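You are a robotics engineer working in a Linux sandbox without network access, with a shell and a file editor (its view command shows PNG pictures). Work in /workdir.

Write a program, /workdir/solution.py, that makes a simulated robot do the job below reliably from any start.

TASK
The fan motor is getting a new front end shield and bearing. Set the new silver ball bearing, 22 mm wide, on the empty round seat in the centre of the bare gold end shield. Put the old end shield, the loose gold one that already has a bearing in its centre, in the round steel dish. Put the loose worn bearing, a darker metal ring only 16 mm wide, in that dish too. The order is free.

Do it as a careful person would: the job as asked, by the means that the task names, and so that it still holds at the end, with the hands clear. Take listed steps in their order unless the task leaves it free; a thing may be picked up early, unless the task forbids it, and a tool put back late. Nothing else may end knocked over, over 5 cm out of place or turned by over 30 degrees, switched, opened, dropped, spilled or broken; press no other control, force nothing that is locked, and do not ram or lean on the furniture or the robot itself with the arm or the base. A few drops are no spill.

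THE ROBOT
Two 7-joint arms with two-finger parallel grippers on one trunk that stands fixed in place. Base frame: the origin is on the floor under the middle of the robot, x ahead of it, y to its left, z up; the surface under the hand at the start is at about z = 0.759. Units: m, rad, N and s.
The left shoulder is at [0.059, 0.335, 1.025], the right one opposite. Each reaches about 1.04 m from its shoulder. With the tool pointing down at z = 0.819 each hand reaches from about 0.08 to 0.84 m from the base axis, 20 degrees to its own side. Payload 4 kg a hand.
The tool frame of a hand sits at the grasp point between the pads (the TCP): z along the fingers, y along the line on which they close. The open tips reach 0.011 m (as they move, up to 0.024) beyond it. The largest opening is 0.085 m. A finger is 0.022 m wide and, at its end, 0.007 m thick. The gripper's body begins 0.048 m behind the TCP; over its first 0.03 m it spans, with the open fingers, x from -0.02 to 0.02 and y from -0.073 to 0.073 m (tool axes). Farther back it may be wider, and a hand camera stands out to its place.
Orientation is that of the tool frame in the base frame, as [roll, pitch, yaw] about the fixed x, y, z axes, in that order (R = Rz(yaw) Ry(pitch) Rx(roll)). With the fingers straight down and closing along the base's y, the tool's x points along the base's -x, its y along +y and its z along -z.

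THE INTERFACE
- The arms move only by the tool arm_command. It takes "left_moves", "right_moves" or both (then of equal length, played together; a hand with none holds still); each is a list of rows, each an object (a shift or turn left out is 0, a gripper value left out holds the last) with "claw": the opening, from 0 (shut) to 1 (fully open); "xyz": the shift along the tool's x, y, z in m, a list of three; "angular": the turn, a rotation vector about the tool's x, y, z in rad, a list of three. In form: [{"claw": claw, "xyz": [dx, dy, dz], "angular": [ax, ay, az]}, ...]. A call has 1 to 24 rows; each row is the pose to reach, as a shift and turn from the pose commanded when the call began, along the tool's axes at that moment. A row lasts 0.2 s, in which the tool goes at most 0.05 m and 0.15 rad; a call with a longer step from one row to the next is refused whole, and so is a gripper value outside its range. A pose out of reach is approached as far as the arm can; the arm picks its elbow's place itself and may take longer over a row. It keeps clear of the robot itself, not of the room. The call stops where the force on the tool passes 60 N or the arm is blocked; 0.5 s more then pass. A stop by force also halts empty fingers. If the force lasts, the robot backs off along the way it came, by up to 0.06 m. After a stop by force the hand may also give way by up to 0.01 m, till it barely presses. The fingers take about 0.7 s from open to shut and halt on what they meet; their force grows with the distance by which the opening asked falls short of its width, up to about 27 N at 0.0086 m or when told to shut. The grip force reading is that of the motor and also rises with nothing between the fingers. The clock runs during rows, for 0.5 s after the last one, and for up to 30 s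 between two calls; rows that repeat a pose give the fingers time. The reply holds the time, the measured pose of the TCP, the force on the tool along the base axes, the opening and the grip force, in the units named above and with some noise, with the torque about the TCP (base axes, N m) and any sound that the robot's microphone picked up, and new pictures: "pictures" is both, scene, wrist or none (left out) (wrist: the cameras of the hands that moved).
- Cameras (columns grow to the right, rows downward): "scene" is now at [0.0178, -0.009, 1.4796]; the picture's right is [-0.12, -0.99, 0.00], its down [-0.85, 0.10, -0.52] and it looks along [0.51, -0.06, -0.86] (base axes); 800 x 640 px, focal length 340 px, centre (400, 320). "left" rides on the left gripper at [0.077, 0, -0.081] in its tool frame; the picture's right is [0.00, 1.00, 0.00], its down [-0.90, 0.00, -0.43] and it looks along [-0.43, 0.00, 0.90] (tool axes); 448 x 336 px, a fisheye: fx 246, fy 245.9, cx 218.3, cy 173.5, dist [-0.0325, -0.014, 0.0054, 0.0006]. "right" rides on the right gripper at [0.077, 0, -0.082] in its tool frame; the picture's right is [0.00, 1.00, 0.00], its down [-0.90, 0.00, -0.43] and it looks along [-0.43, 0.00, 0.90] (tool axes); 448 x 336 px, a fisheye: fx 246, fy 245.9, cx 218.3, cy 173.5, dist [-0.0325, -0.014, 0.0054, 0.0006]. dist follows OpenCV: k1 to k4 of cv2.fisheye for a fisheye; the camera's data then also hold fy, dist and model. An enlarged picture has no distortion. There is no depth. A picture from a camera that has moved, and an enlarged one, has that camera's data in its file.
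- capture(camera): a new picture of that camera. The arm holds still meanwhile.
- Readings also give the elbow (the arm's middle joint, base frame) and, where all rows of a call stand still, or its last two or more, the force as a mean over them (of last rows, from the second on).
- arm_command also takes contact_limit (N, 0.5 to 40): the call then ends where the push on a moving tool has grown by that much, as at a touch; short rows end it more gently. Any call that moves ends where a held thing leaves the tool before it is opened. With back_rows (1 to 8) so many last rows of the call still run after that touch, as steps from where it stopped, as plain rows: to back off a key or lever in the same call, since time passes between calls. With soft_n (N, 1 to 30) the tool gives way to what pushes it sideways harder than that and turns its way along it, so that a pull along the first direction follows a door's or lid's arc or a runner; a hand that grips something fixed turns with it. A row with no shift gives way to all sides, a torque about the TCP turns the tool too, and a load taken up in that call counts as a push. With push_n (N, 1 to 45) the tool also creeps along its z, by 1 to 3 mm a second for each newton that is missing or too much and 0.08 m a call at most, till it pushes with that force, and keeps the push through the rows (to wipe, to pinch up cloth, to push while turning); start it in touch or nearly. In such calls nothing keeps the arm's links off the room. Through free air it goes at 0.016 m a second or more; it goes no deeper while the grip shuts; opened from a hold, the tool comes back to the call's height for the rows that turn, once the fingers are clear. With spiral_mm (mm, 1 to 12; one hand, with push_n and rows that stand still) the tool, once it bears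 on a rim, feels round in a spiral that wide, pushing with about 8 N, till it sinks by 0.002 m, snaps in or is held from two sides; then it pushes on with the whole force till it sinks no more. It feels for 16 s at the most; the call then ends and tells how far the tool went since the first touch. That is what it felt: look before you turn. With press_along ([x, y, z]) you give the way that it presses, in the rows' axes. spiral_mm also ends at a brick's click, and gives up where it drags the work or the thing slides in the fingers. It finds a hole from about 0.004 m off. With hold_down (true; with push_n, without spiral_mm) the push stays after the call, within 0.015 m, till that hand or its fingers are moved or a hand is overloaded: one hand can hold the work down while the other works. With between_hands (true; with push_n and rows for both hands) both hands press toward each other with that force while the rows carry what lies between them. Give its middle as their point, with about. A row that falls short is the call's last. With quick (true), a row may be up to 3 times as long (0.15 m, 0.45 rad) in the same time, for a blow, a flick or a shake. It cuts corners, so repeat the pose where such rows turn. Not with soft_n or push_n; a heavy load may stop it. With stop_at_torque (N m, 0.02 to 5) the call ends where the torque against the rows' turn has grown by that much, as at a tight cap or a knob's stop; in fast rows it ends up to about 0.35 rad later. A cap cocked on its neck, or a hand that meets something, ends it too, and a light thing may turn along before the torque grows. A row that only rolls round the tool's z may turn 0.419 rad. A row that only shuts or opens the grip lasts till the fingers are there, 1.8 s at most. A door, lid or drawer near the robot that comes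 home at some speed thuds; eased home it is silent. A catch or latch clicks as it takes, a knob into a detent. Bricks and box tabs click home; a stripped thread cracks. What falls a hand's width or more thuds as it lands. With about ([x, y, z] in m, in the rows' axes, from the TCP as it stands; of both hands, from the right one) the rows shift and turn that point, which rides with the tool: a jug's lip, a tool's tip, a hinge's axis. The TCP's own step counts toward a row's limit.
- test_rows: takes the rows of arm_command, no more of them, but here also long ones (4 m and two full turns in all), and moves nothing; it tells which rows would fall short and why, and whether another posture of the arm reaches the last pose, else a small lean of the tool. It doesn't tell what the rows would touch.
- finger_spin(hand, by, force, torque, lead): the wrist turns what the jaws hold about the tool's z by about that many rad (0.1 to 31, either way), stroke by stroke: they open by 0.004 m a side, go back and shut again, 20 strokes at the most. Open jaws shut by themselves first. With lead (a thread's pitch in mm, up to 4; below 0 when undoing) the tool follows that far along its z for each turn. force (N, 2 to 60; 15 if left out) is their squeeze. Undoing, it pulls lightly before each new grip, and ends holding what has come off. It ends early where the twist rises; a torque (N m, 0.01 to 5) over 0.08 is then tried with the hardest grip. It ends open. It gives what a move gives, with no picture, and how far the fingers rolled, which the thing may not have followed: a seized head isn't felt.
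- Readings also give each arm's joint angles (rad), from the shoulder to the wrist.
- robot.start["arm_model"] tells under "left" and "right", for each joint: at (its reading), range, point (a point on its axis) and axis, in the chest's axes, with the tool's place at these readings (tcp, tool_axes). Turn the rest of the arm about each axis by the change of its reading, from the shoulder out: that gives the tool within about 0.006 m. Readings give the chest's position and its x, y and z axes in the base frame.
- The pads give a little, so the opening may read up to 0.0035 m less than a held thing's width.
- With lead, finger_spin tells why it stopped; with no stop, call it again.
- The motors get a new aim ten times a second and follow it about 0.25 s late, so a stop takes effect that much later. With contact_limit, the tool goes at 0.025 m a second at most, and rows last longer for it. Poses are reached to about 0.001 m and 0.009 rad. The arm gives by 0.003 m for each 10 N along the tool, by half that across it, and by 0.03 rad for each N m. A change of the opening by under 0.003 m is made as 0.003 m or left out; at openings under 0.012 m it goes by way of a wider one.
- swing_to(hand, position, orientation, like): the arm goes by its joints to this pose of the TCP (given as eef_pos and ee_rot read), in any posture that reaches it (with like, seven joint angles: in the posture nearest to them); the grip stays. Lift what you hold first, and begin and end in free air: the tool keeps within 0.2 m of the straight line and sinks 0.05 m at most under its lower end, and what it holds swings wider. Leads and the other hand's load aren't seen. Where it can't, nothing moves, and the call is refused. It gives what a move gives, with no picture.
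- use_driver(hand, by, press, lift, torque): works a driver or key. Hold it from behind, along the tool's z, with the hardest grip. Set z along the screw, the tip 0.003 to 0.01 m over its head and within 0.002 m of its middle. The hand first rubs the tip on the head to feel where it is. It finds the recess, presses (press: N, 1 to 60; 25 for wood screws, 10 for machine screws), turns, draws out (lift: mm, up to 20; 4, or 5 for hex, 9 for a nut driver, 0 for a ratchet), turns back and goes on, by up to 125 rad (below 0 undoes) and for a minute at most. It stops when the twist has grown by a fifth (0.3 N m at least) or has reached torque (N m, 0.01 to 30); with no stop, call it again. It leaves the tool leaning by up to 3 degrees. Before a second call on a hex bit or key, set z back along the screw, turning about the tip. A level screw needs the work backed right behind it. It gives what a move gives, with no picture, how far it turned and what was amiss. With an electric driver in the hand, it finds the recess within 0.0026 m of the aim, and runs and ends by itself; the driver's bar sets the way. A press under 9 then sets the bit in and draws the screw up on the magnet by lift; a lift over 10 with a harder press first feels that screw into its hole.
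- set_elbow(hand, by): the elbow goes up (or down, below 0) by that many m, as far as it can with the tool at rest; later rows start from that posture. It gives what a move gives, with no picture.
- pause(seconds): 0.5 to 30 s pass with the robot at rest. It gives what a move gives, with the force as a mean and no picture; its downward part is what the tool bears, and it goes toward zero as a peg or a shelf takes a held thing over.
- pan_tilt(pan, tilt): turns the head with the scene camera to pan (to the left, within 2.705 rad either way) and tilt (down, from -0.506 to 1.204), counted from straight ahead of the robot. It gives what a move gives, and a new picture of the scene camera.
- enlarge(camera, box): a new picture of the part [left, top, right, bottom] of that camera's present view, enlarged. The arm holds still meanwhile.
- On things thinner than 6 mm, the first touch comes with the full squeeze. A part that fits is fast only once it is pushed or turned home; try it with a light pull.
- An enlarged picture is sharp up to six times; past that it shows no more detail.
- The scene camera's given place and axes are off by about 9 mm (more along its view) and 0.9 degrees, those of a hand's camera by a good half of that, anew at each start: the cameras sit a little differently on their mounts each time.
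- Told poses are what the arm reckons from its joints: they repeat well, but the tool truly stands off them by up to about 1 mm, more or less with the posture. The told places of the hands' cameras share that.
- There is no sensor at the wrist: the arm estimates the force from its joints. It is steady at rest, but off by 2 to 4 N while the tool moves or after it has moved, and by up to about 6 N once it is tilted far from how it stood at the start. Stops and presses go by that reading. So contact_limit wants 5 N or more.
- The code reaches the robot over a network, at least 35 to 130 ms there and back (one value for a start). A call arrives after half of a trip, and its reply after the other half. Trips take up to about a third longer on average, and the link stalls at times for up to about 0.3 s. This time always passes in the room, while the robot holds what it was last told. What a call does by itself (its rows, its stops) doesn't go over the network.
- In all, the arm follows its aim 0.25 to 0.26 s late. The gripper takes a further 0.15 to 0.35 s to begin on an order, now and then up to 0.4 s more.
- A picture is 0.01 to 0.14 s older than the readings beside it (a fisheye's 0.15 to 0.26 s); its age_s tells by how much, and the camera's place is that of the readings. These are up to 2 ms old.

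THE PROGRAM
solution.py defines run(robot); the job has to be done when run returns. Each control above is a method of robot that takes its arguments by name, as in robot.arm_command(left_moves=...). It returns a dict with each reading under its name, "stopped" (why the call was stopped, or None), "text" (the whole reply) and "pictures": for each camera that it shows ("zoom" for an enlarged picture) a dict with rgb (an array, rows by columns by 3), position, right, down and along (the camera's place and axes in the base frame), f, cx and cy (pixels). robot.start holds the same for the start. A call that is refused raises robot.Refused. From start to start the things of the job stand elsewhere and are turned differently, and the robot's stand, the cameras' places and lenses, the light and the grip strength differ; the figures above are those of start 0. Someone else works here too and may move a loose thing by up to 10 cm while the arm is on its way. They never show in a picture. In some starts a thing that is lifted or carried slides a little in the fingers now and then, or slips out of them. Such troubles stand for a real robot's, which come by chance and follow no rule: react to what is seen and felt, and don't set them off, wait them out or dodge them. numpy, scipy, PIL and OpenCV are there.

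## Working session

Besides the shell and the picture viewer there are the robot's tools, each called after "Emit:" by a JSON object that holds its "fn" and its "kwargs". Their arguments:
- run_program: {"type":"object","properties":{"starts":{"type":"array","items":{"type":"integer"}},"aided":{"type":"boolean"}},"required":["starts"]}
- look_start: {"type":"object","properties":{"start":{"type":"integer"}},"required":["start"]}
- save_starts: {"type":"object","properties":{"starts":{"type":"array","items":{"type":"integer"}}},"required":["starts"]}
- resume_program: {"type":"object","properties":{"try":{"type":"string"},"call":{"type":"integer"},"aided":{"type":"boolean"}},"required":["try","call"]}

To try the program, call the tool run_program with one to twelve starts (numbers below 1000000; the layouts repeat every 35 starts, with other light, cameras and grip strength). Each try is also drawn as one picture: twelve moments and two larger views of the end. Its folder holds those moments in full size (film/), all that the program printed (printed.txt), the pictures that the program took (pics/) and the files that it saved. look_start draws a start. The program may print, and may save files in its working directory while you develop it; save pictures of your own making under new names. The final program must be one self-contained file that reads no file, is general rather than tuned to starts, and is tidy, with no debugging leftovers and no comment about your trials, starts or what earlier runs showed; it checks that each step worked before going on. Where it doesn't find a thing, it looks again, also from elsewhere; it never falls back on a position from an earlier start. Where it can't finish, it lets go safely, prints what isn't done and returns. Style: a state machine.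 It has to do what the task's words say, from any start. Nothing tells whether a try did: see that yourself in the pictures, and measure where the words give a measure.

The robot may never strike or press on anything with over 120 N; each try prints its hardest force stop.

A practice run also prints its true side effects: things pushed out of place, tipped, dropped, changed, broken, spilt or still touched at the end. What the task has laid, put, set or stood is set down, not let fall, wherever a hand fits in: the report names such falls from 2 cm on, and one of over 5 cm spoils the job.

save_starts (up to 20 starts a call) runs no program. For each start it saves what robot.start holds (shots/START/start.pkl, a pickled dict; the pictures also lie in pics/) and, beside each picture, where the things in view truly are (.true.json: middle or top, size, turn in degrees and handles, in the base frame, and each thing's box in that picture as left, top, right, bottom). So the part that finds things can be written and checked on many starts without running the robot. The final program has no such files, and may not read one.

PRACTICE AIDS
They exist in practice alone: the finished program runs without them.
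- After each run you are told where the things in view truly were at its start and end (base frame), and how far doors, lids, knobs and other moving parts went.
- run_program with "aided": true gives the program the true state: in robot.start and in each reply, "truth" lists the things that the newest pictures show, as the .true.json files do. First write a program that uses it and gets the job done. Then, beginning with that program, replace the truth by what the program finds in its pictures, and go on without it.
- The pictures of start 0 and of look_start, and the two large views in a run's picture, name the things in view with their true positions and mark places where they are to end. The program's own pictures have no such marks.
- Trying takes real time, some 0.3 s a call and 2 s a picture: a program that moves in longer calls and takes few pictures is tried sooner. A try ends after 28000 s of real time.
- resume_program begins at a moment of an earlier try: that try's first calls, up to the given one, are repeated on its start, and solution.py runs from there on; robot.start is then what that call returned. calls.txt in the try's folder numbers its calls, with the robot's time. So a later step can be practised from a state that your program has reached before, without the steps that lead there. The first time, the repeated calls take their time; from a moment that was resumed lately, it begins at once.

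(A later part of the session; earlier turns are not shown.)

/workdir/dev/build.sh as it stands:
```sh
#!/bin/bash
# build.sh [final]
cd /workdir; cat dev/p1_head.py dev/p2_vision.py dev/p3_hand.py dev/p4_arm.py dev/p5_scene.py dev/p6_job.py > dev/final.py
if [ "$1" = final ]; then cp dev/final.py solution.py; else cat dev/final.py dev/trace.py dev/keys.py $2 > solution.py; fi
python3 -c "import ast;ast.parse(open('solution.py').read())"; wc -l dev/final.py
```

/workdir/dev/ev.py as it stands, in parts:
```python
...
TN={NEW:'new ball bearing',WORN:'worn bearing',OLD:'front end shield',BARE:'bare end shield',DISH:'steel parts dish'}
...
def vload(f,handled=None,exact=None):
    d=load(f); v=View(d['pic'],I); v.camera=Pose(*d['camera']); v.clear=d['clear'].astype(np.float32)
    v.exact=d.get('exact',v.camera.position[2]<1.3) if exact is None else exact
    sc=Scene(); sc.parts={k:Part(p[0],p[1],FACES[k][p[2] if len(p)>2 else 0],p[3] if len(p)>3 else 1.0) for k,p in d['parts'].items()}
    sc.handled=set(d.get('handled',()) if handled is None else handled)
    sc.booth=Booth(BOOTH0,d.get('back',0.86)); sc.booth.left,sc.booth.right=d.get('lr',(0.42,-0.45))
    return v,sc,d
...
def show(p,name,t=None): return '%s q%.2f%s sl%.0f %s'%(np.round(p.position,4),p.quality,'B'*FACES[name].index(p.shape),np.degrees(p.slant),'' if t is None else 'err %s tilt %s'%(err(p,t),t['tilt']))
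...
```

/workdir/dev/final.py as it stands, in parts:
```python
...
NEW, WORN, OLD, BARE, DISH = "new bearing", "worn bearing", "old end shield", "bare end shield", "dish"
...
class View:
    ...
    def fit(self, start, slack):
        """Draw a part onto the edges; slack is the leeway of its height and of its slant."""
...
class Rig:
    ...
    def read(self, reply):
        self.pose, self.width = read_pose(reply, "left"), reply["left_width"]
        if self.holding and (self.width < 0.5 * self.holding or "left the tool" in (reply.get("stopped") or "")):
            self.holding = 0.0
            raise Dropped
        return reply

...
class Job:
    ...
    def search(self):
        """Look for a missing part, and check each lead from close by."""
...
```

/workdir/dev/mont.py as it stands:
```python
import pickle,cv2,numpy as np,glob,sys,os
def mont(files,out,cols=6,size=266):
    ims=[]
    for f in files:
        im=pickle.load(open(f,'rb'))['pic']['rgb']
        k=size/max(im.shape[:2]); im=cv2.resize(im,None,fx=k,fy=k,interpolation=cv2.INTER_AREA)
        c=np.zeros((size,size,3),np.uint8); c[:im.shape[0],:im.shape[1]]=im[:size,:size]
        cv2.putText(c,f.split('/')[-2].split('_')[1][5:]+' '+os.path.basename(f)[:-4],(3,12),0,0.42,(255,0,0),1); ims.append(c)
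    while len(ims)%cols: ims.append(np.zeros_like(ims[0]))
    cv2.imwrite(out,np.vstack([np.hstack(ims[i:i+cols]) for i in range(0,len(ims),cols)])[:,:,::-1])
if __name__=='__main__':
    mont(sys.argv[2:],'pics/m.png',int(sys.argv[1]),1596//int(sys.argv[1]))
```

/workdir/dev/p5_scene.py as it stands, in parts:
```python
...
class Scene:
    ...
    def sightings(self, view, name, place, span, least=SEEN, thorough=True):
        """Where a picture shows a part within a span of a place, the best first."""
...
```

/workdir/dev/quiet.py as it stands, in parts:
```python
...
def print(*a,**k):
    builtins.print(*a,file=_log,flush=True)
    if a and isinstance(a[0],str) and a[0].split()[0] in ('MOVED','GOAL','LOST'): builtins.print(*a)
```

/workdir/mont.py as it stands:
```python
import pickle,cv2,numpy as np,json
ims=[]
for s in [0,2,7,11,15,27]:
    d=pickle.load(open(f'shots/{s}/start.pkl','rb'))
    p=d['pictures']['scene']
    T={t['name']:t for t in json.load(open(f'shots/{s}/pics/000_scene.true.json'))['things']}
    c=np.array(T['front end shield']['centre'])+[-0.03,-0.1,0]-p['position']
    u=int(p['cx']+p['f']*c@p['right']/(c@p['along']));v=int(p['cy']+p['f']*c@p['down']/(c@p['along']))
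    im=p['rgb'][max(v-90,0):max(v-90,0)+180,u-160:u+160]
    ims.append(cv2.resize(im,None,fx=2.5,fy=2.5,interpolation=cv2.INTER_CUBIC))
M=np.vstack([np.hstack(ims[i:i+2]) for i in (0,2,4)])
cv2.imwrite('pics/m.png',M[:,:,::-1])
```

```bash
cd /workdir; awk '/== GRASP new/{c++} c>=1' runs/013_start26/log.txt | cut -c1-190 | head -130
```

```text
== GRASP new bearing t162 #92
   grasp plan new bearing w 0.022 cost 3.0 open 0.036 [0.5989 0.1337 0.7864] tilt 2 az -20
   #93 t167.2 arm 7  [0.5964 0.1342 0.8463] rot [-0.04 -0.36] w 0.036 f [-0.  0.  2.] q6 0.99 el [0.36 0.3  1.31] 
   #94 t169.8 arm 10 8 [0.5989 0.1346 0.7988] rot [-0.04 -0.36] w 0.036 f [ 2. -0.  1.] q6 0.90 el [0.38 0.29 1.29] 
   view v096 left [0.6   0.133 0.767] 0.023
   see new bearing [0.6008 0.1333 0.76  ] q1.00 sl0 err [-0.2 -0.7 -0. ] tilt 0
   #97 t172.7 arm 5 8 [0.5998 0.1333 0.7869] rot [-0.04 -0.36] w 0.036 f [ 4. -0.  1.] q6 0.87 el [0.39 0.29 1.28] 
   #98 t174.2 arm 3  [0.5998 0.1339 0.787 ] rot [-0.04 -0.36] w 0.0212 f [ 4. -2. -0.] q6 0.88 el [0.39 0.29 1.28] 
   #99 t175.6 arm 4  [0.6    0.1339 0.8236] rot [-0.04 -0.36] w 0.0212 f [ 3. -1. -1.] q6 0.96 el [0.38 0.3  1.3 ] 
== CARRY new bearing t176 #99
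   release plan new bearing cost 7.9 open 0.032 [0.5871 0.041  0.7936] tilt 2 az -29
   #100 t177.0 arm 5  [0.5887 0.0552 0.8227] rot [-0.04 -0.48] w 0.0 f [ 2. -2.  1.] q6 1.02 el [0.38 0.25 1.28] stopped in row 5 (left hand): the held thing left the tool; the commanded pos
   !! Dropped ()
== RECOVER new bearing t177 #100
   #101 t178.0 arm 2  [0.5892 0.0552 0.8455] rot [-0.04 -0.48] w 0.0 f [ 1. -2. -1.] q6 1.06 el [0.38 0.26 1.29] 
== CHOOSE new bearing t178 #101
== INSPECT new bearing t178 #101
   #102 t180.2 arm 8  [0.5575 0.0573 0.8952] rot [-0.45 -0.51] w 0.0848 f [ 0. -2.  0.] q6 0.41 el [0.27 0.29 1.38] 
   view v104 left [0.588 0.041 0.784] 0.085
   see bare end shield [0.5879 0.0405 0.7592] q0.90 sl0 err [-1.  -0.4 -0.8] tilt 0
   view v106 left [0.589 0.055 0.767] 0.036
   see new bearing
   #107 t186.9 arm 4  [0.5584 0.07   0.8646] rot [-0.45 -0.48] w 0.0848 f [2. 0. 1.] q6 0.31 el [0.28 0.27 1.38] 
   view v109 left [0.589 0.055 0.767] 0.081
   see new bearing [0.5963 0.0957 0.76  ] q0.91B sl0 err [-0.7 -0.3  0. ] tilt 180
== GRASP new bearing t188 #109
   grasp plan new bearing w 0.022 cost 10.2 open 0.036 [0.5965 0.0966 0.7864] tilt 2 az -104
   #110 t196.6 arm 16  [0.5975 0.0993 0.8468] rot [-0.03 -1.81] w 0.036 f [ 2. -1.  1.] q6 1.20 el [0.41 0.34 1.26] 
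   #111 t199.2 arm 10 8 [0.596  0.0968 0.7979] rot [-0.04 -1.82] w 0.036 f [ 1. -1.  1.] q6 1.11 el [0.42 0.34 1.24] 
   view v113 left [0.596 0.096 0.767] 0.023
   see new bearing [0.5969 0.0954 0.76  ] q0.75B sl0 err [-0.1 -0.6 -0. ] tilt 180
   #114 t203.5 arm 5 8 [0.5972 0.0962 0.786 ] rot [-0.04 -1.82] w 0.036 f [ 2. -2.  2.] q6 1.09 el [0.43 0.33 1.23] 
   #115 t205.1 arm 3  [0.5971 0.0962 0.7859] rot [-0.04 -1.82] w 0.022 f [ 2. -2.  2.] q6 1.09 el [0.43 0.33 1.23] 
   #116 t206.5 arm 4  [0.5973 0.0962 0.8243] rot [-0.04 -1.82] w 0.022 f [ 1. -2.  1.] q6 1.16 el [0.42 0.34 1.25] 
== CARRY new bearing t206 #116
   release plan new bearing cost 8.2 open 0.032 [0.5871 0.0409 0.7928] tilt 2 az -29
   #117 t210.1 arm 15  [0.5869 0.04   0.8228] rot [-0.04 -0.5 ] w 0.022 f [ 4. -0.  3.] q6 1.05 el [0.39 0.25 1.28] 
   view v119 left [0.588 0.041 0.783] 0.065
   see bare end shield [0.5881 0.0406 0.76  ] q0.88 sl0 err [-0.9 -0.4  0. ] tilt 0
== SET_DOWN new bearing t211 #119
   view v121 left [0.588 0.04  0.803] 0.023
   hold [-0.3  0.  25.8] q0.69 slant 0.6 err [-0.4 -1.  -0.4] tilt 179
   release plan new bearing cost 8.1 open 0.032 [0.5872 0.041  0.793 ] tilt 3 az -29
   #122 t213.4 arm 1  [0.588  0.0417 0.8235] rot [-0.04 -0.5 ] w 0.022 f [ 3. -2.  3.] q6 1.04 el [0.39 0.25 1.28] 
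   #123 t215.0 arm 5 8 [0.5868 0.0403 0.8003] rot [-0.05 -0.51] w 0.022 f [ 2. -1.  3.] q6 0.98 el [0.39 0.25 1.27] 
   #124 t215.8 arm 1  [0.5864 0.0414 0.8017] rot [-0.06 -0.5 ] w 0.022 f [1. 0. 2.] q6 0.97 el [0.39 0.25 1.27] 
   #125 t216.6 arm 1  [0.5881 0.0403 0.8001] rot [-0.04 -0.51] w 0.022 f [ 2. -0.  2.] q6 0.99 el [0.39 0.25 1.27] 
   #126 t217.3 arm 1  [0.5868 0.0415 0.8018] rot [-0.05 -0.5 ] w 0.022 f [ 2. -1.  2.] q6 0.98 el [0.39 0.25 1.27] 
   #127 t219.3 arm 11 6 [0.5873 0.0409 0.7935] rot [-0.05 -0.5 ] w 0.022 f [0. 0. 2.] q6 0.97 el [0.4  0.25 1.27] stopped in row 7 (left hand): the force on the tool changed by as much as wa
   #128 t220.9 arm 3  [0.5873 0.0408 0.7936] rot [-0.05 -0.5 ] w 0.032 f [0. 0. 2.] q6 0.97 el [0.39 0.25 1.27] 
   #129 t222.1 arm 3  [0.5872 0.0409 0.8233] rot [-0.05 -0.5 ] w 0.032 f [ 1. -1. -0.] q6 1.02 el [0.39 0.25 1.28] 
== CHOOSE new bearing t222 #129
== INSPECT new bearing t222 #129
   #130 t224.5 arm 9  [0.5573 0.057  0.895 ] rot [-0.45 -0.51] w 0.0848 f [ 0. -1.  2.] q6 0.41 el [0.28 0.29 1.38] 
   view v132 left [0.588 0.041 0.784] 0.085
   see bare end shield [0.5879 0.0403 0.7594] q0.92 sl0 err [-1.1 -0.7 -0.6] tilt 0
   view v134 left [0.588 0.04  0.775] 0.036
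   see new bearing [0.5873 0.0402 0.7633] q0.90B sl14 err [-0.9 -0.5 -2.8] tilt 163
== GRASP new bearing t227 #134
   grasp plan new bearing w 0.022 cost 36.2 open 0.036 [0.5937 0.0422 0.7916] tilt 1 az 17
   #135 t237.6 arm 13  [0.5945 0.0423 0.8519] rot [0.02 0.29] w 0.036 f [ 2. -0.  2.] q6 1.18 el [0.37 0.22 1.28] 
   #136 t240.2 arm 10 8 [0.5941 0.0428 0.8037] rot [0.03 0.3 ] w 0.036 f [3. 0. 0.] q6 1.08 el [0.39 0.22 1.26] 
   view v138 left [0.589 0.041 0.77 ] 0.023
   see new bearing [0.5871 0.0403 0.7653] q0.82B sl20 err [-0.7 -0.4 -0.9] tilt 163
   #139 t243.2 arm 4 8 [0.5952 0.0419 0.7996] rot [0.02 0.3 ] w 0.036 f [ 3. -1.  2.] q6 1.06 el [0.39 0.22 1.26] stopped in row 4 (left hand): the force on the tool changed by as much as wa
   #140 t244.8 arm 5  [0.5955 0.0424 0.86  ] rot [0.02 0.3 ] w 0.036 f [ 2. -0.  1.] q6 1.19 el [0.37 0.22 1.29] 
== INSPECT new bearing t245 #140
   #141 t248.0 arm 13  [0.5582 0.0572 0.8942] rot [-0.45 -0.51] w 0.0852 f [-0. -1.  0.] q6 0.41 el [0.28 0.28 1.38] 
   view v143 left [0.588 0.04  0.783] 0.085
   see bare end shield [0.588  0.0403 0.7594] q0.91 sl1 err [-0.9  0.2 -0.6] tilt 0
   view v145 left [0.589 0.041 0.772] 0.036
   see new bearing [0.5873 0.04   0.7647] q0.90B sl15 err [-1.8  0.2 -1.4] tilt 164
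== GRASP new bearing t250 #145
   grasp plan new bearing w 0.022 cost 20.5 open 0.036 [0.5895 0.0407 0.7931] tilt 3 az 17
   #146 t259.1 arm 13  [0.5923 0.0408 0.8522] rot [0.05 0.3 ] w 0.0364 f [ 2. -1.  1.] q6 1.19 el [0.38 0.22 1.28] 
   #147 t261.6 arm 10 8 [0.59   0.0411 0.8066] rot [0.05 0.3 ] w 0.0364 f [ 0. -1.  1.] q6 1.09 el [0.39 0.22 1.27] 
   view v149 left [0.589 0.041 0.771] 0.023
   see new bearing [0.5875 0.0399 0.7652] q0.81B sl20 err [-1.3  0.2 -1. ] tilt 164
   #150 t265.6 arm 5 8 [0.5898 0.0407 0.7933] rot [0.04 0.31] w 0.036 f [-0. -0.  3.] q6 1.07 el [0.39 0.21 1.26] 
   #151 t267.3 arm 3  [0.5897 0.0407 0.7932] rot [0.04 0.31] w 0.0212 f [-0. -1.  2.] q6 1.07 el [0.39 0.21 1.26] 
   #152 t268.5 arm 3  [0.5895 0.0414 0.8293] rot [0.04 0.31] w 0.0212 f [ 2. -3.  2.] q6 1.14 el [0.38 0.22 1.28] 
== CARRY new bearing t268 #152
   release plan new bearing cost 9.3 open 0.032 [0.5822 0.0438 0.7941] tilt 17 az -29
   #153 t271.1 arm 9  [0.5828 0.0432 0.8266] rot [-0.29 -0.52] w 0.0212 f [ 1. -1. -1.] q6 0.58 el [0.35 0.27 1.33] 
   view v155 left [0.588 0.04  0.783] 0.065
   see bare end shield [0.5882 0.0404 0.76  ] q0.85 sl0 err [-0.8 -0.6  0. ] tilt 0
== SET_DOWN new bearing t272 #155
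   view v157 left [0.588 0.04  0.806] 0.023
   hold [-1.4 -0.  28.6] q0.73 slant 1.4 err [-1.3 -0.4 -1.5] tilt 177
   release plan new bearing cost 8.9 open 0.032 [0.5816 0.0437 0.7948] tilt 18 az -29
   #158 t274.4 arm 1  [0.5819 0.0438 0.8251] rot [-0.31 -0.5 ] w 0.0212 f [ 1. -1. -0.] q6 0.55 el [0.34 0.26 1.33] 
   #159 t276.2 arm 5 8 [0.581  0.0431 0.8028] rot [-0.31 -0.51] w 0.0212 f [-1.  1. -0.] q6 0.48 el [0.35 0.25 1.32] 
   #160 t277.0 arm 1  [0.582  0.0443 0.8031] rot [-0.31 -0.51] w 0.0212 f [ 1. -1. -0.] q6 0.49 el [0.35 0.25 1.32] 
   #161 t277.8 arm 1  [0.5819 0.0436 0.8029] rot [-0.3  -0.51] w 0.0212 f [ 1. -1.  0.] q6 0.51 el [0.35 0.25 1.32] 
   #162 t280.1 arm 11 6 [0.5815 0.0439 0.794 ] rot [-0.3  -0.51] w 0.0212 f [ 1. -2.  0.] q6 0.48 el [0.35 0.25 1.32] stopped in row 9 (left hand): the force on the tool changed by as much a
   #163 t281.6 arm 3  [0.5816 0.0439 0.794 ] rot [-0.3  -0.51] w 0.0324 f [ 1. -2.  0.] q6 0.48 el [0.35 0.25 1.32] 
   #164 t282.8 arm 3  [0.5814 0.0434 0.8247] rot [-0.3  -0.51] w 0.0324 f [ 4. -1. -1.] q6 0.55 el [0.34 0.26 1.33] 
== CHOOSE new bearing t283 #164
== INSPECT new bearing t283 #164
   #165 t284.6 arm 6  [0.5579 0.0568 0.8958] rot [-0.45 -0.51] w 0.0848 f [ 1. -0. -0.] q6 0.40 el [0.27 0.29 1.39] 
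   view v167 left [0.588 0.04  0.784] 0.085
   see bare end shield [0.5877 0.0405 0.76  ] q0.78 sl0 err [-1.3 -0.5 -0. ] tilt 0
   view v169 left [0.588 0.041 0.773] 0.036
   see new bearing [0.5882 0.0398 0.7649] q0.92B sl18 err [-1.6 -0.4 -1.3] tilt 160
== GRASP new bearing t287 #169
   grasp plan new bearing w 0.022 cost 24.8 open 0.036 [0.5824 0.0452 0.7929] tilt 3 az -42
   #170 t296.3 arm 8  [0.5788 0.0473 0.852 ] rot [-0.06 -0.73] w 0.0364 f [ 1. -2.  1.] q6 1.05 el [0.37 0.27 1.3 ] 
   #171 t298.8 arm 10 8 [0.5827 0.0465 0.8057] rot [-0.06 -0.74] w 0.0364 f [ 3. -2.  1.] q6 0.96 el [0.39 0.26 1.28] 
   view v173 left [0.587 0.041 0.772] 0.023
   see new bearing
   #174 t303.0 arm 2  [0.5799 0.0475 0.853 ] rot [-0.06 -0.74] w 0.0364 f [ 3. -2.  2.] q6 1.05 el [0.37 0.27 1.3 ] 
== INSPECT new bearing t303 #174
   #175 t305.2 arm 8  [0.557  0.0567 0.8955] rot [-0.45 -0.51] w 0.0852 f [ 0. -1. -1.] q6 0.40 el [0.27 0.29 1.38] 
   view v177 left [0.588 0.04  0.784] 0.085
   see bare end shield [0.5878 0.0405 0.7592] q0.91 sl0 err [-1.2 -0.5 -0.8] tilt 0
   view v179 left [0.587 0.041 0.772] 0.036
   see new bearing [0.5884 0.0399 0.7658] q0.89B sl19 err [-1.4 -0.4 -0.4] tilt 160
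== GRASP new bearing t308 #179
   grasp plan new bearing w 0.022 cost 17.9 open 0.036 [0.586  0.0421 0.7941] tilt 4 az -42
   #180 t314.7 arm 8  [0.583  0.0454 0.8528] rot [-0.07 -0.73] w 0.0368 f [ 2. -1.  1.] q6 1.04 el [0.38 0.27 1.3 ] 
   #181 t317.3 arm 10 8 [0.585  0.0434 0.8076] rot [-0.07 -0.74] w 0.0364 f [ 0. -0. -1.] q6 0.95 el [0.39 0.26 1.28] 
   view v183 left [0.587 0.041 0.772] 0.023
   see new bearing
   #184 t321.5 arm 2  [0.5829 0.0448 0.8544] rot [-0.07 -0.74] w 0.0368 f [1. 0. 1.] q6 1.04 el [0.37 0.27 1.3 ] 
== INSPECT new bearing t322 #184
   #185 t323.7 arm 8  [0.5573 0.0558 0.8943] rot [-0.45 -0.51] w 0.0852 f [ 2. -2. -1.] q6 0.41 el [0.28 0.29 1.38] 
   view v187 left [0.588 0.04  0.783] 0.085
   see bare end shield [0.5878 0.0402 0.7591] q0.91 sl0 err [-1.2 -0.8 -0.9] tilt 0
   view v189 left [0.587 0.041 0.772] 0.036
   see new bearing [0.5884 0.0396 0.7655] q0.86B sl19 err [-1.5 -0.6 -0.7] tilt 160
```

```bash
cd /workdir; awk '/== GRASP new/{c++} c>=6' runs/013_start26/log.txt | cut -c1-150 | grep -v 'view v' | grep -E 'see new|hold|stopped|==|w 0.02' | head -70; python3 dev/mont.py 4 runs/013_start26/v{121,134,138,149,157,169,173,179}.pkl
```

```text
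== GRASP new bearing t308 #179
   grasp plan new bearing w 0.022 cost 17.9 open 0.036 [0.586  0.0421 0.7941] tilt 4 az -42
   see new bearing
== INSPECT new bearing t322 #184
   see new bearing [0.5884 0.0396 0.7655] q0.86B sl19 err [-1.5 -0.6 -0.7] tilt 160
== GRASP new bearing t326 #189
   grasp plan new bearing w 0.022 cost 18.5 open 0.030 [0.5864 0.0412 0.7945] tilt 21 az -42
   see new bearing
== INSPECT new bearing t340 #194
   see new bearing [0.5885 0.0397 0.7656] q0.87B sl19 err [-1.3 -0.5 -0.6] tilt 160
== GRASP new bearing t345 #199
   grasp plan new bearing w 0.022 cost 18.6 open 0.036 [0.5862 0.042  0.7939] tilt 4 az -42
   see new bearing
== INSPECT new bearing t359 #204
   see new bearing [0.588  0.0397 0.7662] q0.85B sl19 err [-1.8 -0.5 -0. ] tilt 160
== GRASP new bearing t364 #209
   grasp plan new bearing w 0.022 cost 19.0 open 0.036 [0.5856 0.0421 0.7944] tilt 4 az -42
   see new bearing
== INSPECT new bearing t377 #214
   see new bearing [0.5885 0.0396 0.7657] q0.88B sl19 err [-1.4 -0.6 -0.5] tilt 160
== GRASP new bearing t382 #219
   grasp plan new bearing w 0.022 cost 19.8 open 0.036 [0.586  0.0419 0.794 ] tilt 4 az -42
   see new bearing
== INSPECT new bearing t396 #224
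   see new bearing [0.5883 0.0397 0.7658] q0.88B sl19 err [-1.5 -0.6 -0.4] tilt 160
== CHOOSE new bearing t401 #229
== INSPECT worn bearing t401 #229
== CHOOSE worn bearing t405 #234
== INSPECT old end shield t405 #234
== CHOOSE old end shield t409 #239
== LEAVE old end shield t409 #239
```

View /workdir/pics/m.png

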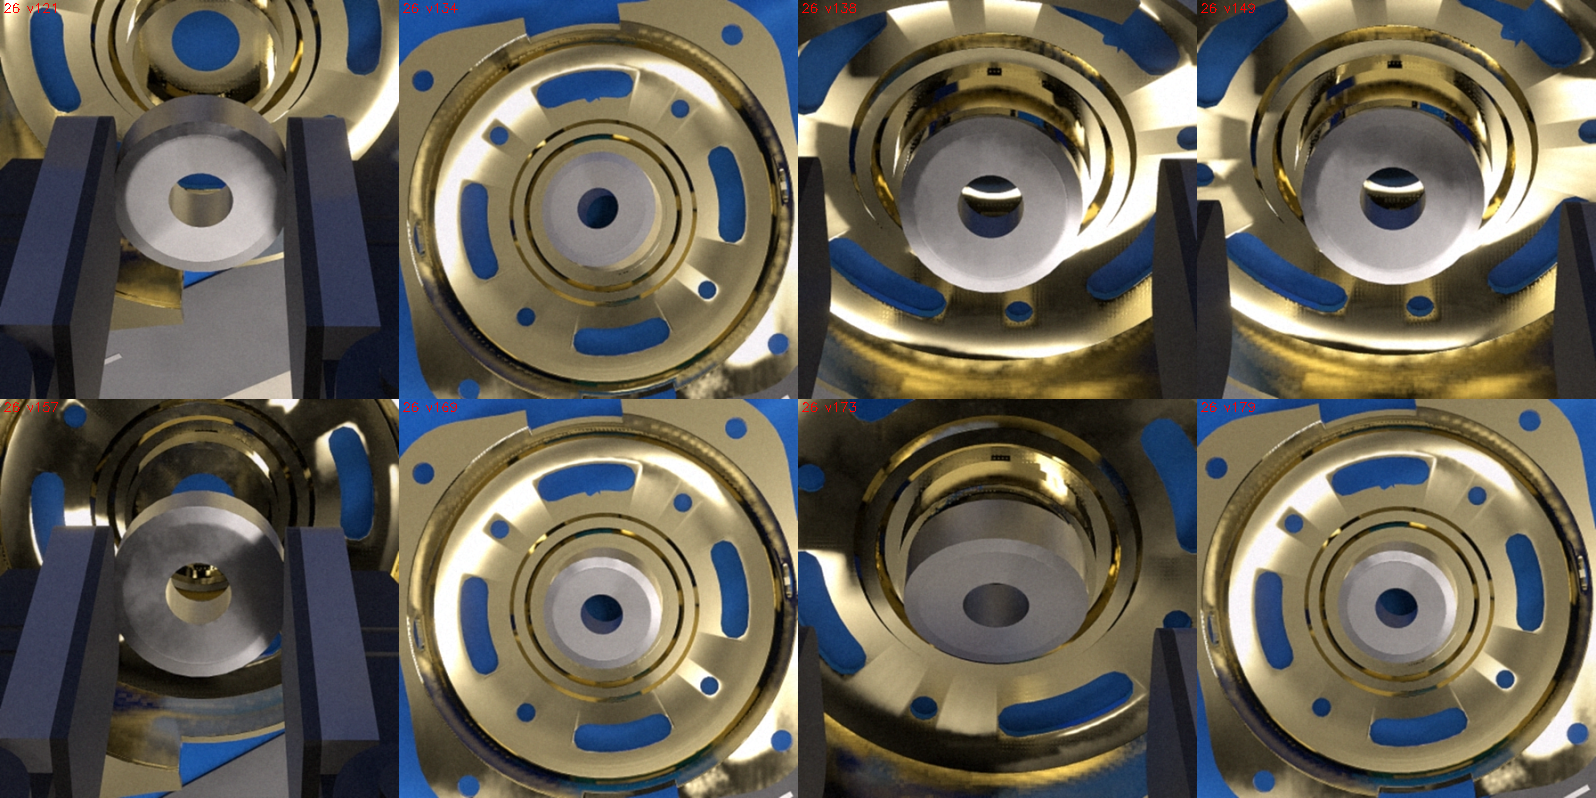

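```bash
cd /workdir; cat > dev/e11.py <<'EOF'
import glob,re,numpy as np
R=[]; F=[]
for f in sorted(glob.glob('runs/01[23]_*/log.txt')):
    tgt=None; prev=None; st=''
    for l in open(f):
        if l.startswith('=='): st=l.split()[1]; tgt=None
        m=re.search(r'release plan (\w+).*?\[(.*?)\]',l)
        if m and st=='SET_DOWN': tgt=np.array(m.group(2).split(),float); prev=None; nm=m.group(1)
        m=re.match(r'   #\d+ t\S+ arm (\d+) (\d*) \[(.*?)\]',l)
        if m and tgt is not None:
            p=np.array(m.group(3).split(),float); e=1000*(p-tgt-[0,0,0.008])
            if m.group(1)=='1' and not m.group(2) and prev is not None and abs(prev[2])<3: R.append((prev,e))
            if m.group(2)=='6': F.append((prev[:2],e[:2],nm)); tgt=None
            prev=e
a=np.array([r[0] for r in R]); b=np.array([r[1] for r in R])
print(len(R),'slope',(a*b).sum(0)/(a*a).sum(0),'rms before',a.std(0),'after',b.std(0))
a=np.array([r[0] for r in F]); b=np.array([r[1] for r in F])
print(len(F),'slope',(a*b).sum(0)/(a*a).sum(0),'rms before',a.std(0),'at touch',b.mean(0),b.std(0),abs(b).max(0))
EOF
python3 dev/e11.py
cat > dev/e12.py <<'EOF'
exec(open('/workdir/dev/ev.py').read())
for k in (138,149,173,183,193,203):
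    v,sc,d=vload('runs/013_start26/v%03d.pkl'%k); p=sc.parts[NEW]
    print(k,show(p,NEW),'->',show(v.fit(p,(0.005,0.1)),NEW,d['truth'][TN[NEW]]),[show(q,NEW) for q in sc.sightings(v,NEW,p.position,0.012,least=0.4)[:1]])
EOF
python3 dev/e12.py
cat > dev/inj.py <<'EOF'
INJECT = {
 10: {OLD: [0.100]},
 11: {OLD: [0.105]},
 12: {OLD: [0.092]},
 13: {OLD: [0.058]},
}
EOF
dev/build.sh dev dev/inj.py
```

```text
39 slope [-0.27286943 -0.3417004  -0.58129371] rms before [0.57059204 0.56174332 0.75833306] after [0.4533606  0.48293699 0.62066114]
46 slope [-0.10536044  0.01982379] rms before [0.34287922 0.31171214] at touch [ 0.33043478 -0.28478261] [0.47542638 0.39615949] [1.4 1.1]
138 [0.5873 0.0402 0.7633] q0.90B sl14  -> [0.5871 0.0403 0.7653] q0.82B sl20 err [-0.7 -0.4 -0.9] tilt 163 ['[0.5871 0.0403 0.7653] q0.82B sl20 ']
149 [0.5873 0.04   0.7647] q0.90B sl15  -> [0.5876 0.0398 0.7653] q0.77B sl19 err [-1.3  0.2 -0.9] tilt 164 ['[0.5875 0.0399 0.7652] q0.81B sl20 ']
173 [0.5882 0.0398 0.7649] q0.92B sl18  -> [0.5889 0.0399 0.7667] q0.46B sl16 err [-0.8 -0.4  0.5] tilt 160 ['[0.5901 0.0388 0.7686] q0.54 sl19 ']
183 [0.5884 0.0399 0.7658] q0.89B sl19  -> [0.5891 0.0397 0.7669] q0.45B sl16 err [-0.7 -0.6  0.7] tilt 160 ['[0.5892 0.0396 0.7661] q0.60B sl20 ']
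193 [0.5884 0.0396 0.7655] q0.86B sl19  -> [0.5887 0.0396 0.766 ] q0.68B sl20 err [-1.2 -0.6 -0.2] tilt 160 ['[0.5887 0.0396 0.7661] q0.68B sl20 ']
203 [0.5885 0.0397 0.7656] q0.87B sl19  -> [0.5891 0.0397 0.7669] q0.52B sl17 err [-0.6 -0.5  0.7] tilt 160 ['[0.5894 0.0396 0.7665] q0.61B sl20 ']
1213 dev/final.py
```

Emit:
{"fn": "run_program", "kwargs": {"starts": [10,11,12,13], "aided": true}}

```text
start 10: the program ran to its end; ended at 252 s after 148 calls; force stops 0; side effects: none; picture: runs/014_start10/film.png
truly, at the start (base frame, m): steel parts dish middle [0.715, -0.17, 0.781], turned -90.0 degrees; front end shield middle [0.84, 0.051, 0.772], turned -38.0 degrees; dish top [0.715, -0.17, 0.774], turned -90.0 degrees; new ball bearing middle [0.694, 0.134, 0.763], turned -162.0 degrees; bearing seat top [0.668, 0.031, 0.767], turned 107.0 degrees; bare end shield middle [0.668, 0.031, 0.772], turned 107.0 degrees; left front guard clip middle [0.848, 0.242, 0.838], turned to 90.0 degrees (shut 0.0, open 90.0); plain yoke clamp middle [0.768, -0.071, 0.763], turned 22.0 degrees
truly, at the end (base frame, m): worn bearing middle [0.746, -0.194, 0.777], turned -113.0 degrees; steel parts dish middle [0.715, -0.17, 0.781], turned -90.0 degrees; front end shield middle [0.706, -0.163, 0.786], turned -36.0 degrees; dish top [0.715, -0.17, 0.774], turned -90.0 degrees; new ball bearing middle [0.669, 0.031, 0.771], turned -170.0 degrees; bearing seat top [0.669, 0.031, 0.767], turned 107.0 degrees
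truly, parts that move: left front guard clip turns from 0 (shut) to 90 (open) degrees: 90 at the start, 90 to 90 on the way, 90 at the end; right front guard clip turns from 0 (shut) to 90 (open) degrees: 90 at the start, 90 to 90 on the way, 90 at the end; rotor shaft turns from 0 (shut) to 360 (open) degrees: 0 at the start, 0 to 0 on the way, 0 at the end
cal:Non gra:wor gra:old [inj 0.100] Dropped(carry#66) gra:old gra:new t252 seat off 0.2

start 11: the program ran to its end; ended at 313 s after 166 calls; force stops 0; side effects: none; picture: runs/014_start11/film.png
truly, at the start (base frame, m): worn bearing middle [0.727, 0.142, 0.763], turned -90.0 degrees; steel parts dish middle [0.627, -0.24, 0.781], turned 1.0 degrees; front end shield middle [0.74, 0.051, 0.772], turned -38.0 degrees; dish top [0.627, -0.24, 0.774], turned 1.0 degrees; new ball bearing middle [0.564, 0.148, 0.763], turned 1.0 degrees; bearing seat top [0.595, 0.03, 0.767], turned -90.0 degrees; plain yoke clamp middle [0.668, -0.071, 0.763], turned 22.0 degrees; steel-bushed yoke clamp middle [0.732, -0.304, 0.763], turned -40.0 degrees; bare end shield middle [0.595, 0.03, 0.772], turned -90.0 degrees; cross-head screwdriver middle [0.805, -0.222, 0.771], turned 43.0 degrees; left front guard clip middle [0.748, 0.242, 0.838], turned to 90.0 degrees (shut 0.0, open 90.0); meter switch middle [0.616, -0.56, 0.782], turned to 0.0 degrees (shut 0.0, open 90.0); green motor lead middle [0.816, -0.154, 0.768]; base cap middle [0.826, -0.271, 0.764], turned -90.0 degrees
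truly, at the end (base frame, m): worn bearing middle [0.656, -0.252, 0.777], turned -151.0 degrees; steel parts dish middle [0.627, -0.24, 0.781], turned 1.0 degrees; front end shield middle [0.616, -0.227, 0.786], turned -46.0 degrees; dish top [0.627, -0.24, 0.774], turned 1.0 degrees; new ball bearing middle [0.595, 0.03, 0.771], turned -9.0 degrees; bearing seat top [0.595, 0.03, 0.767], turned -90.0 degrees; meter switch middle [0.616, -0.56, 0.782], turned to 0.0 degrees (shut 0.0, open 90.0)
truly, parts that move: left front guard clip turns from 0 (shut) to 90 (open) degrees: 90 at the start, 90 to 90 on the way, 90 at the end; meter switch turns from 0 (shut) to 90 (open) degrees: 0 at the start, 0 to 0 on the way, 0 at the end; right front guard clip turns from 0 (shut) to 90 (open) degrees: 90 at the start, 90 to 90 on the way, 90 at the end; rotor shaft turns from 0 (shut) to 360 (open) degrees: 0 at the start, 0 to 0 on the way, 0 at the end
cal:Non gra:wor gra:old [inj 0.105] Dropped(carry#69) gra:old Dropped(grasp#86) gra:old gra:new t313 seat off 0.1

start 12: the program ran to its end; ended at 1960 s after 769 calls; force stops 0; side effects: front shield tipped; rear guard was pushed out of place; motor cover was pushed out of place; guard clip was changed; picture: runs/014_start12/film.png
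truly, at the start (base frame, m): steel parts dish middle [0.715, -0.17, 0.781], turned -90.0 degrees; front end shield middle [0.84, 0.051, 0.772], turned -38.0 degrees; dish top [0.715, -0.17, 0.774], turned -90.0 degrees; new ball bearing middle [0.71, 0.13, 0.763], turned -90.0 degrees; bearing seat top [0.695, 0.03, 0.767], turned -90.0 degrees
truly, at the end (base frame, m): steel parts dish middle [0.762, -0.25, 0.781], turned -93.0 degrees; front end shield middle [0.752, -0.242, 0.786], turned 140.0 degrees; dish top [0.762, -0.25, 0.774], turned -93.0 degrees; new ball bearing middle [0.695, 0.029, 0.771], turned -100.0 degrees; bearing seat top [0.695, 0.029, 0.767], turned -90.0 degrees
truly, parts that move: right front guard clip turns from 0 (shut) to 90 (open) degrees: 90 at the start, 48.3 to 90 on the way, 48.3 at the end; rotor shaft turns from 0 (shut) to 360 (open) degrees: 0 at the start, 0 to 0 on the way, 0 at the end; left front guard clip turns from 0 (shut) to 90 (open) degrees: 90 at the start, 90 to 90 on the way, 90 at the end; meter switch turns from 0 (shut) to 90 (open) degrees: 0 at the start, 0 to 0 on the way, 0 at the end
Not done: the worn bearing isn't seen in its place in the dish: the worn bearing was not found.
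cal:Non gra:wor Dropped(carry#38) Missing(inspect#48) sea:wor Missing(inspect#158) sea:dis gra:old [inj 0.092] Dropped(carry#181) Missing(inspect#191) sea:old gra:old Missing(inspect#235) sea:wor gra:new Blocked(set_down#340) lay:new Missing(inspect#354) sea:dis Missing(inspect#380) sea:wor Missing(inspect#476) sea:old gra:new Blocked(set_down#510) lay:new Missing(inspect#524) sea:dis Missing(inspect#550) sea:wor gra:new Missing(inspect#675) sea:wor t1960 seat off 0.1

start 13: the program ran to its end; ended at 1224 s after 256 calls; force stops 0; side effects: front shield tipped; picture: runs/014_start13/film.png
truly, at the start (base frame, m): worn bearing middle [0.727, 0.142, 0.763], turned -90.0 degrees; steel parts dish middle [0.615, -0.17, 0.781], turned -90.0 degrees; front end shield middle [0.74, 0.051, 0.772], turned -38.0 degrees; dish top [0.615, -0.17, 0.774], turned -90.0 degrees; new ball bearing middle [0.609, 0.112, 0.763], turned -168.0 degrees; bearing seat top [0.595, 0.03, 0.767], turned -90.0 degrees; plain yoke clamp middle [0.668, -0.071, 0.763], turned 22.0 degrees; steel-bushed yoke clamp middle [0.732, -0.304, 0.763], turned -40.0 degrees; bare end shield middle [0.595, 0.03, 0.772], turned -90.0 degrees; cross-head screwdriver middle [0.805, -0.222, 0.771], turned 43.0 degrees; left front guard clip middle [0.748, 0.242, 0.838], turned to 90.0 degrees (shut 0.0, open 90.0); green motor lead middle [0.816, -0.154, 0.768]; base cap middle [0.826, -0.271, 0.764], turned -90.0 degrees; meter switch middle [0.616, -0.56, 0.782], turned to 0.0 degrees (shut 0.0, open 90.0)
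truly, at the end (base frame, m): worn bearing middle [0.644, -0.195, 0.777], turned -147.0 degrees; steel parts dish middle [0.615, -0.17, 0.781], turned -90.0 degrees; front end shield middle [0.624, -0.153, 0.809], turned -41.0 degrees; dish top [0.615, -0.17, 0.774], turned -90.0 degrees; new ball bearing middle [0.595, 0.03, 0.771], turned -175.0 degrees; bearing seat top [0.595, 0.03, 0.767], turned -90.0 degrees; meter switch middle [0.616, -0.56, 0.782], turned to 0.0 degrees (shut 0.0, open 90.0)
truly, parts that move: left front guard clip turns from 0 (shut) to 90 (open) degrees: 90 at the start, 90 to 90 on the way, 90 at the end; meter switch turns from 0 (shut) to 90 (open) degrees: 0 at the start, 0 to 0 on the way, 0 at the end; right front guard clip turns from 0 (shut) to 90 (open) degrees: 90 at the start, 90 to 90 on the way, 90 at the end; rotor shaft turns from 0 (shut) to 360 (open) degrees: 0 at the start, 0 to 0 on the way, 0 at the end
Not done: the old end shield isn't seen in its place in the dish: the old end shield was not found.
cal:Non gra:wor gra:old [inj 0.058] Dropped(carry#65) Missing(inspect#75) sea:old gra:new Missing(inspect#192) sea:old t1224 seat off 0.1
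```

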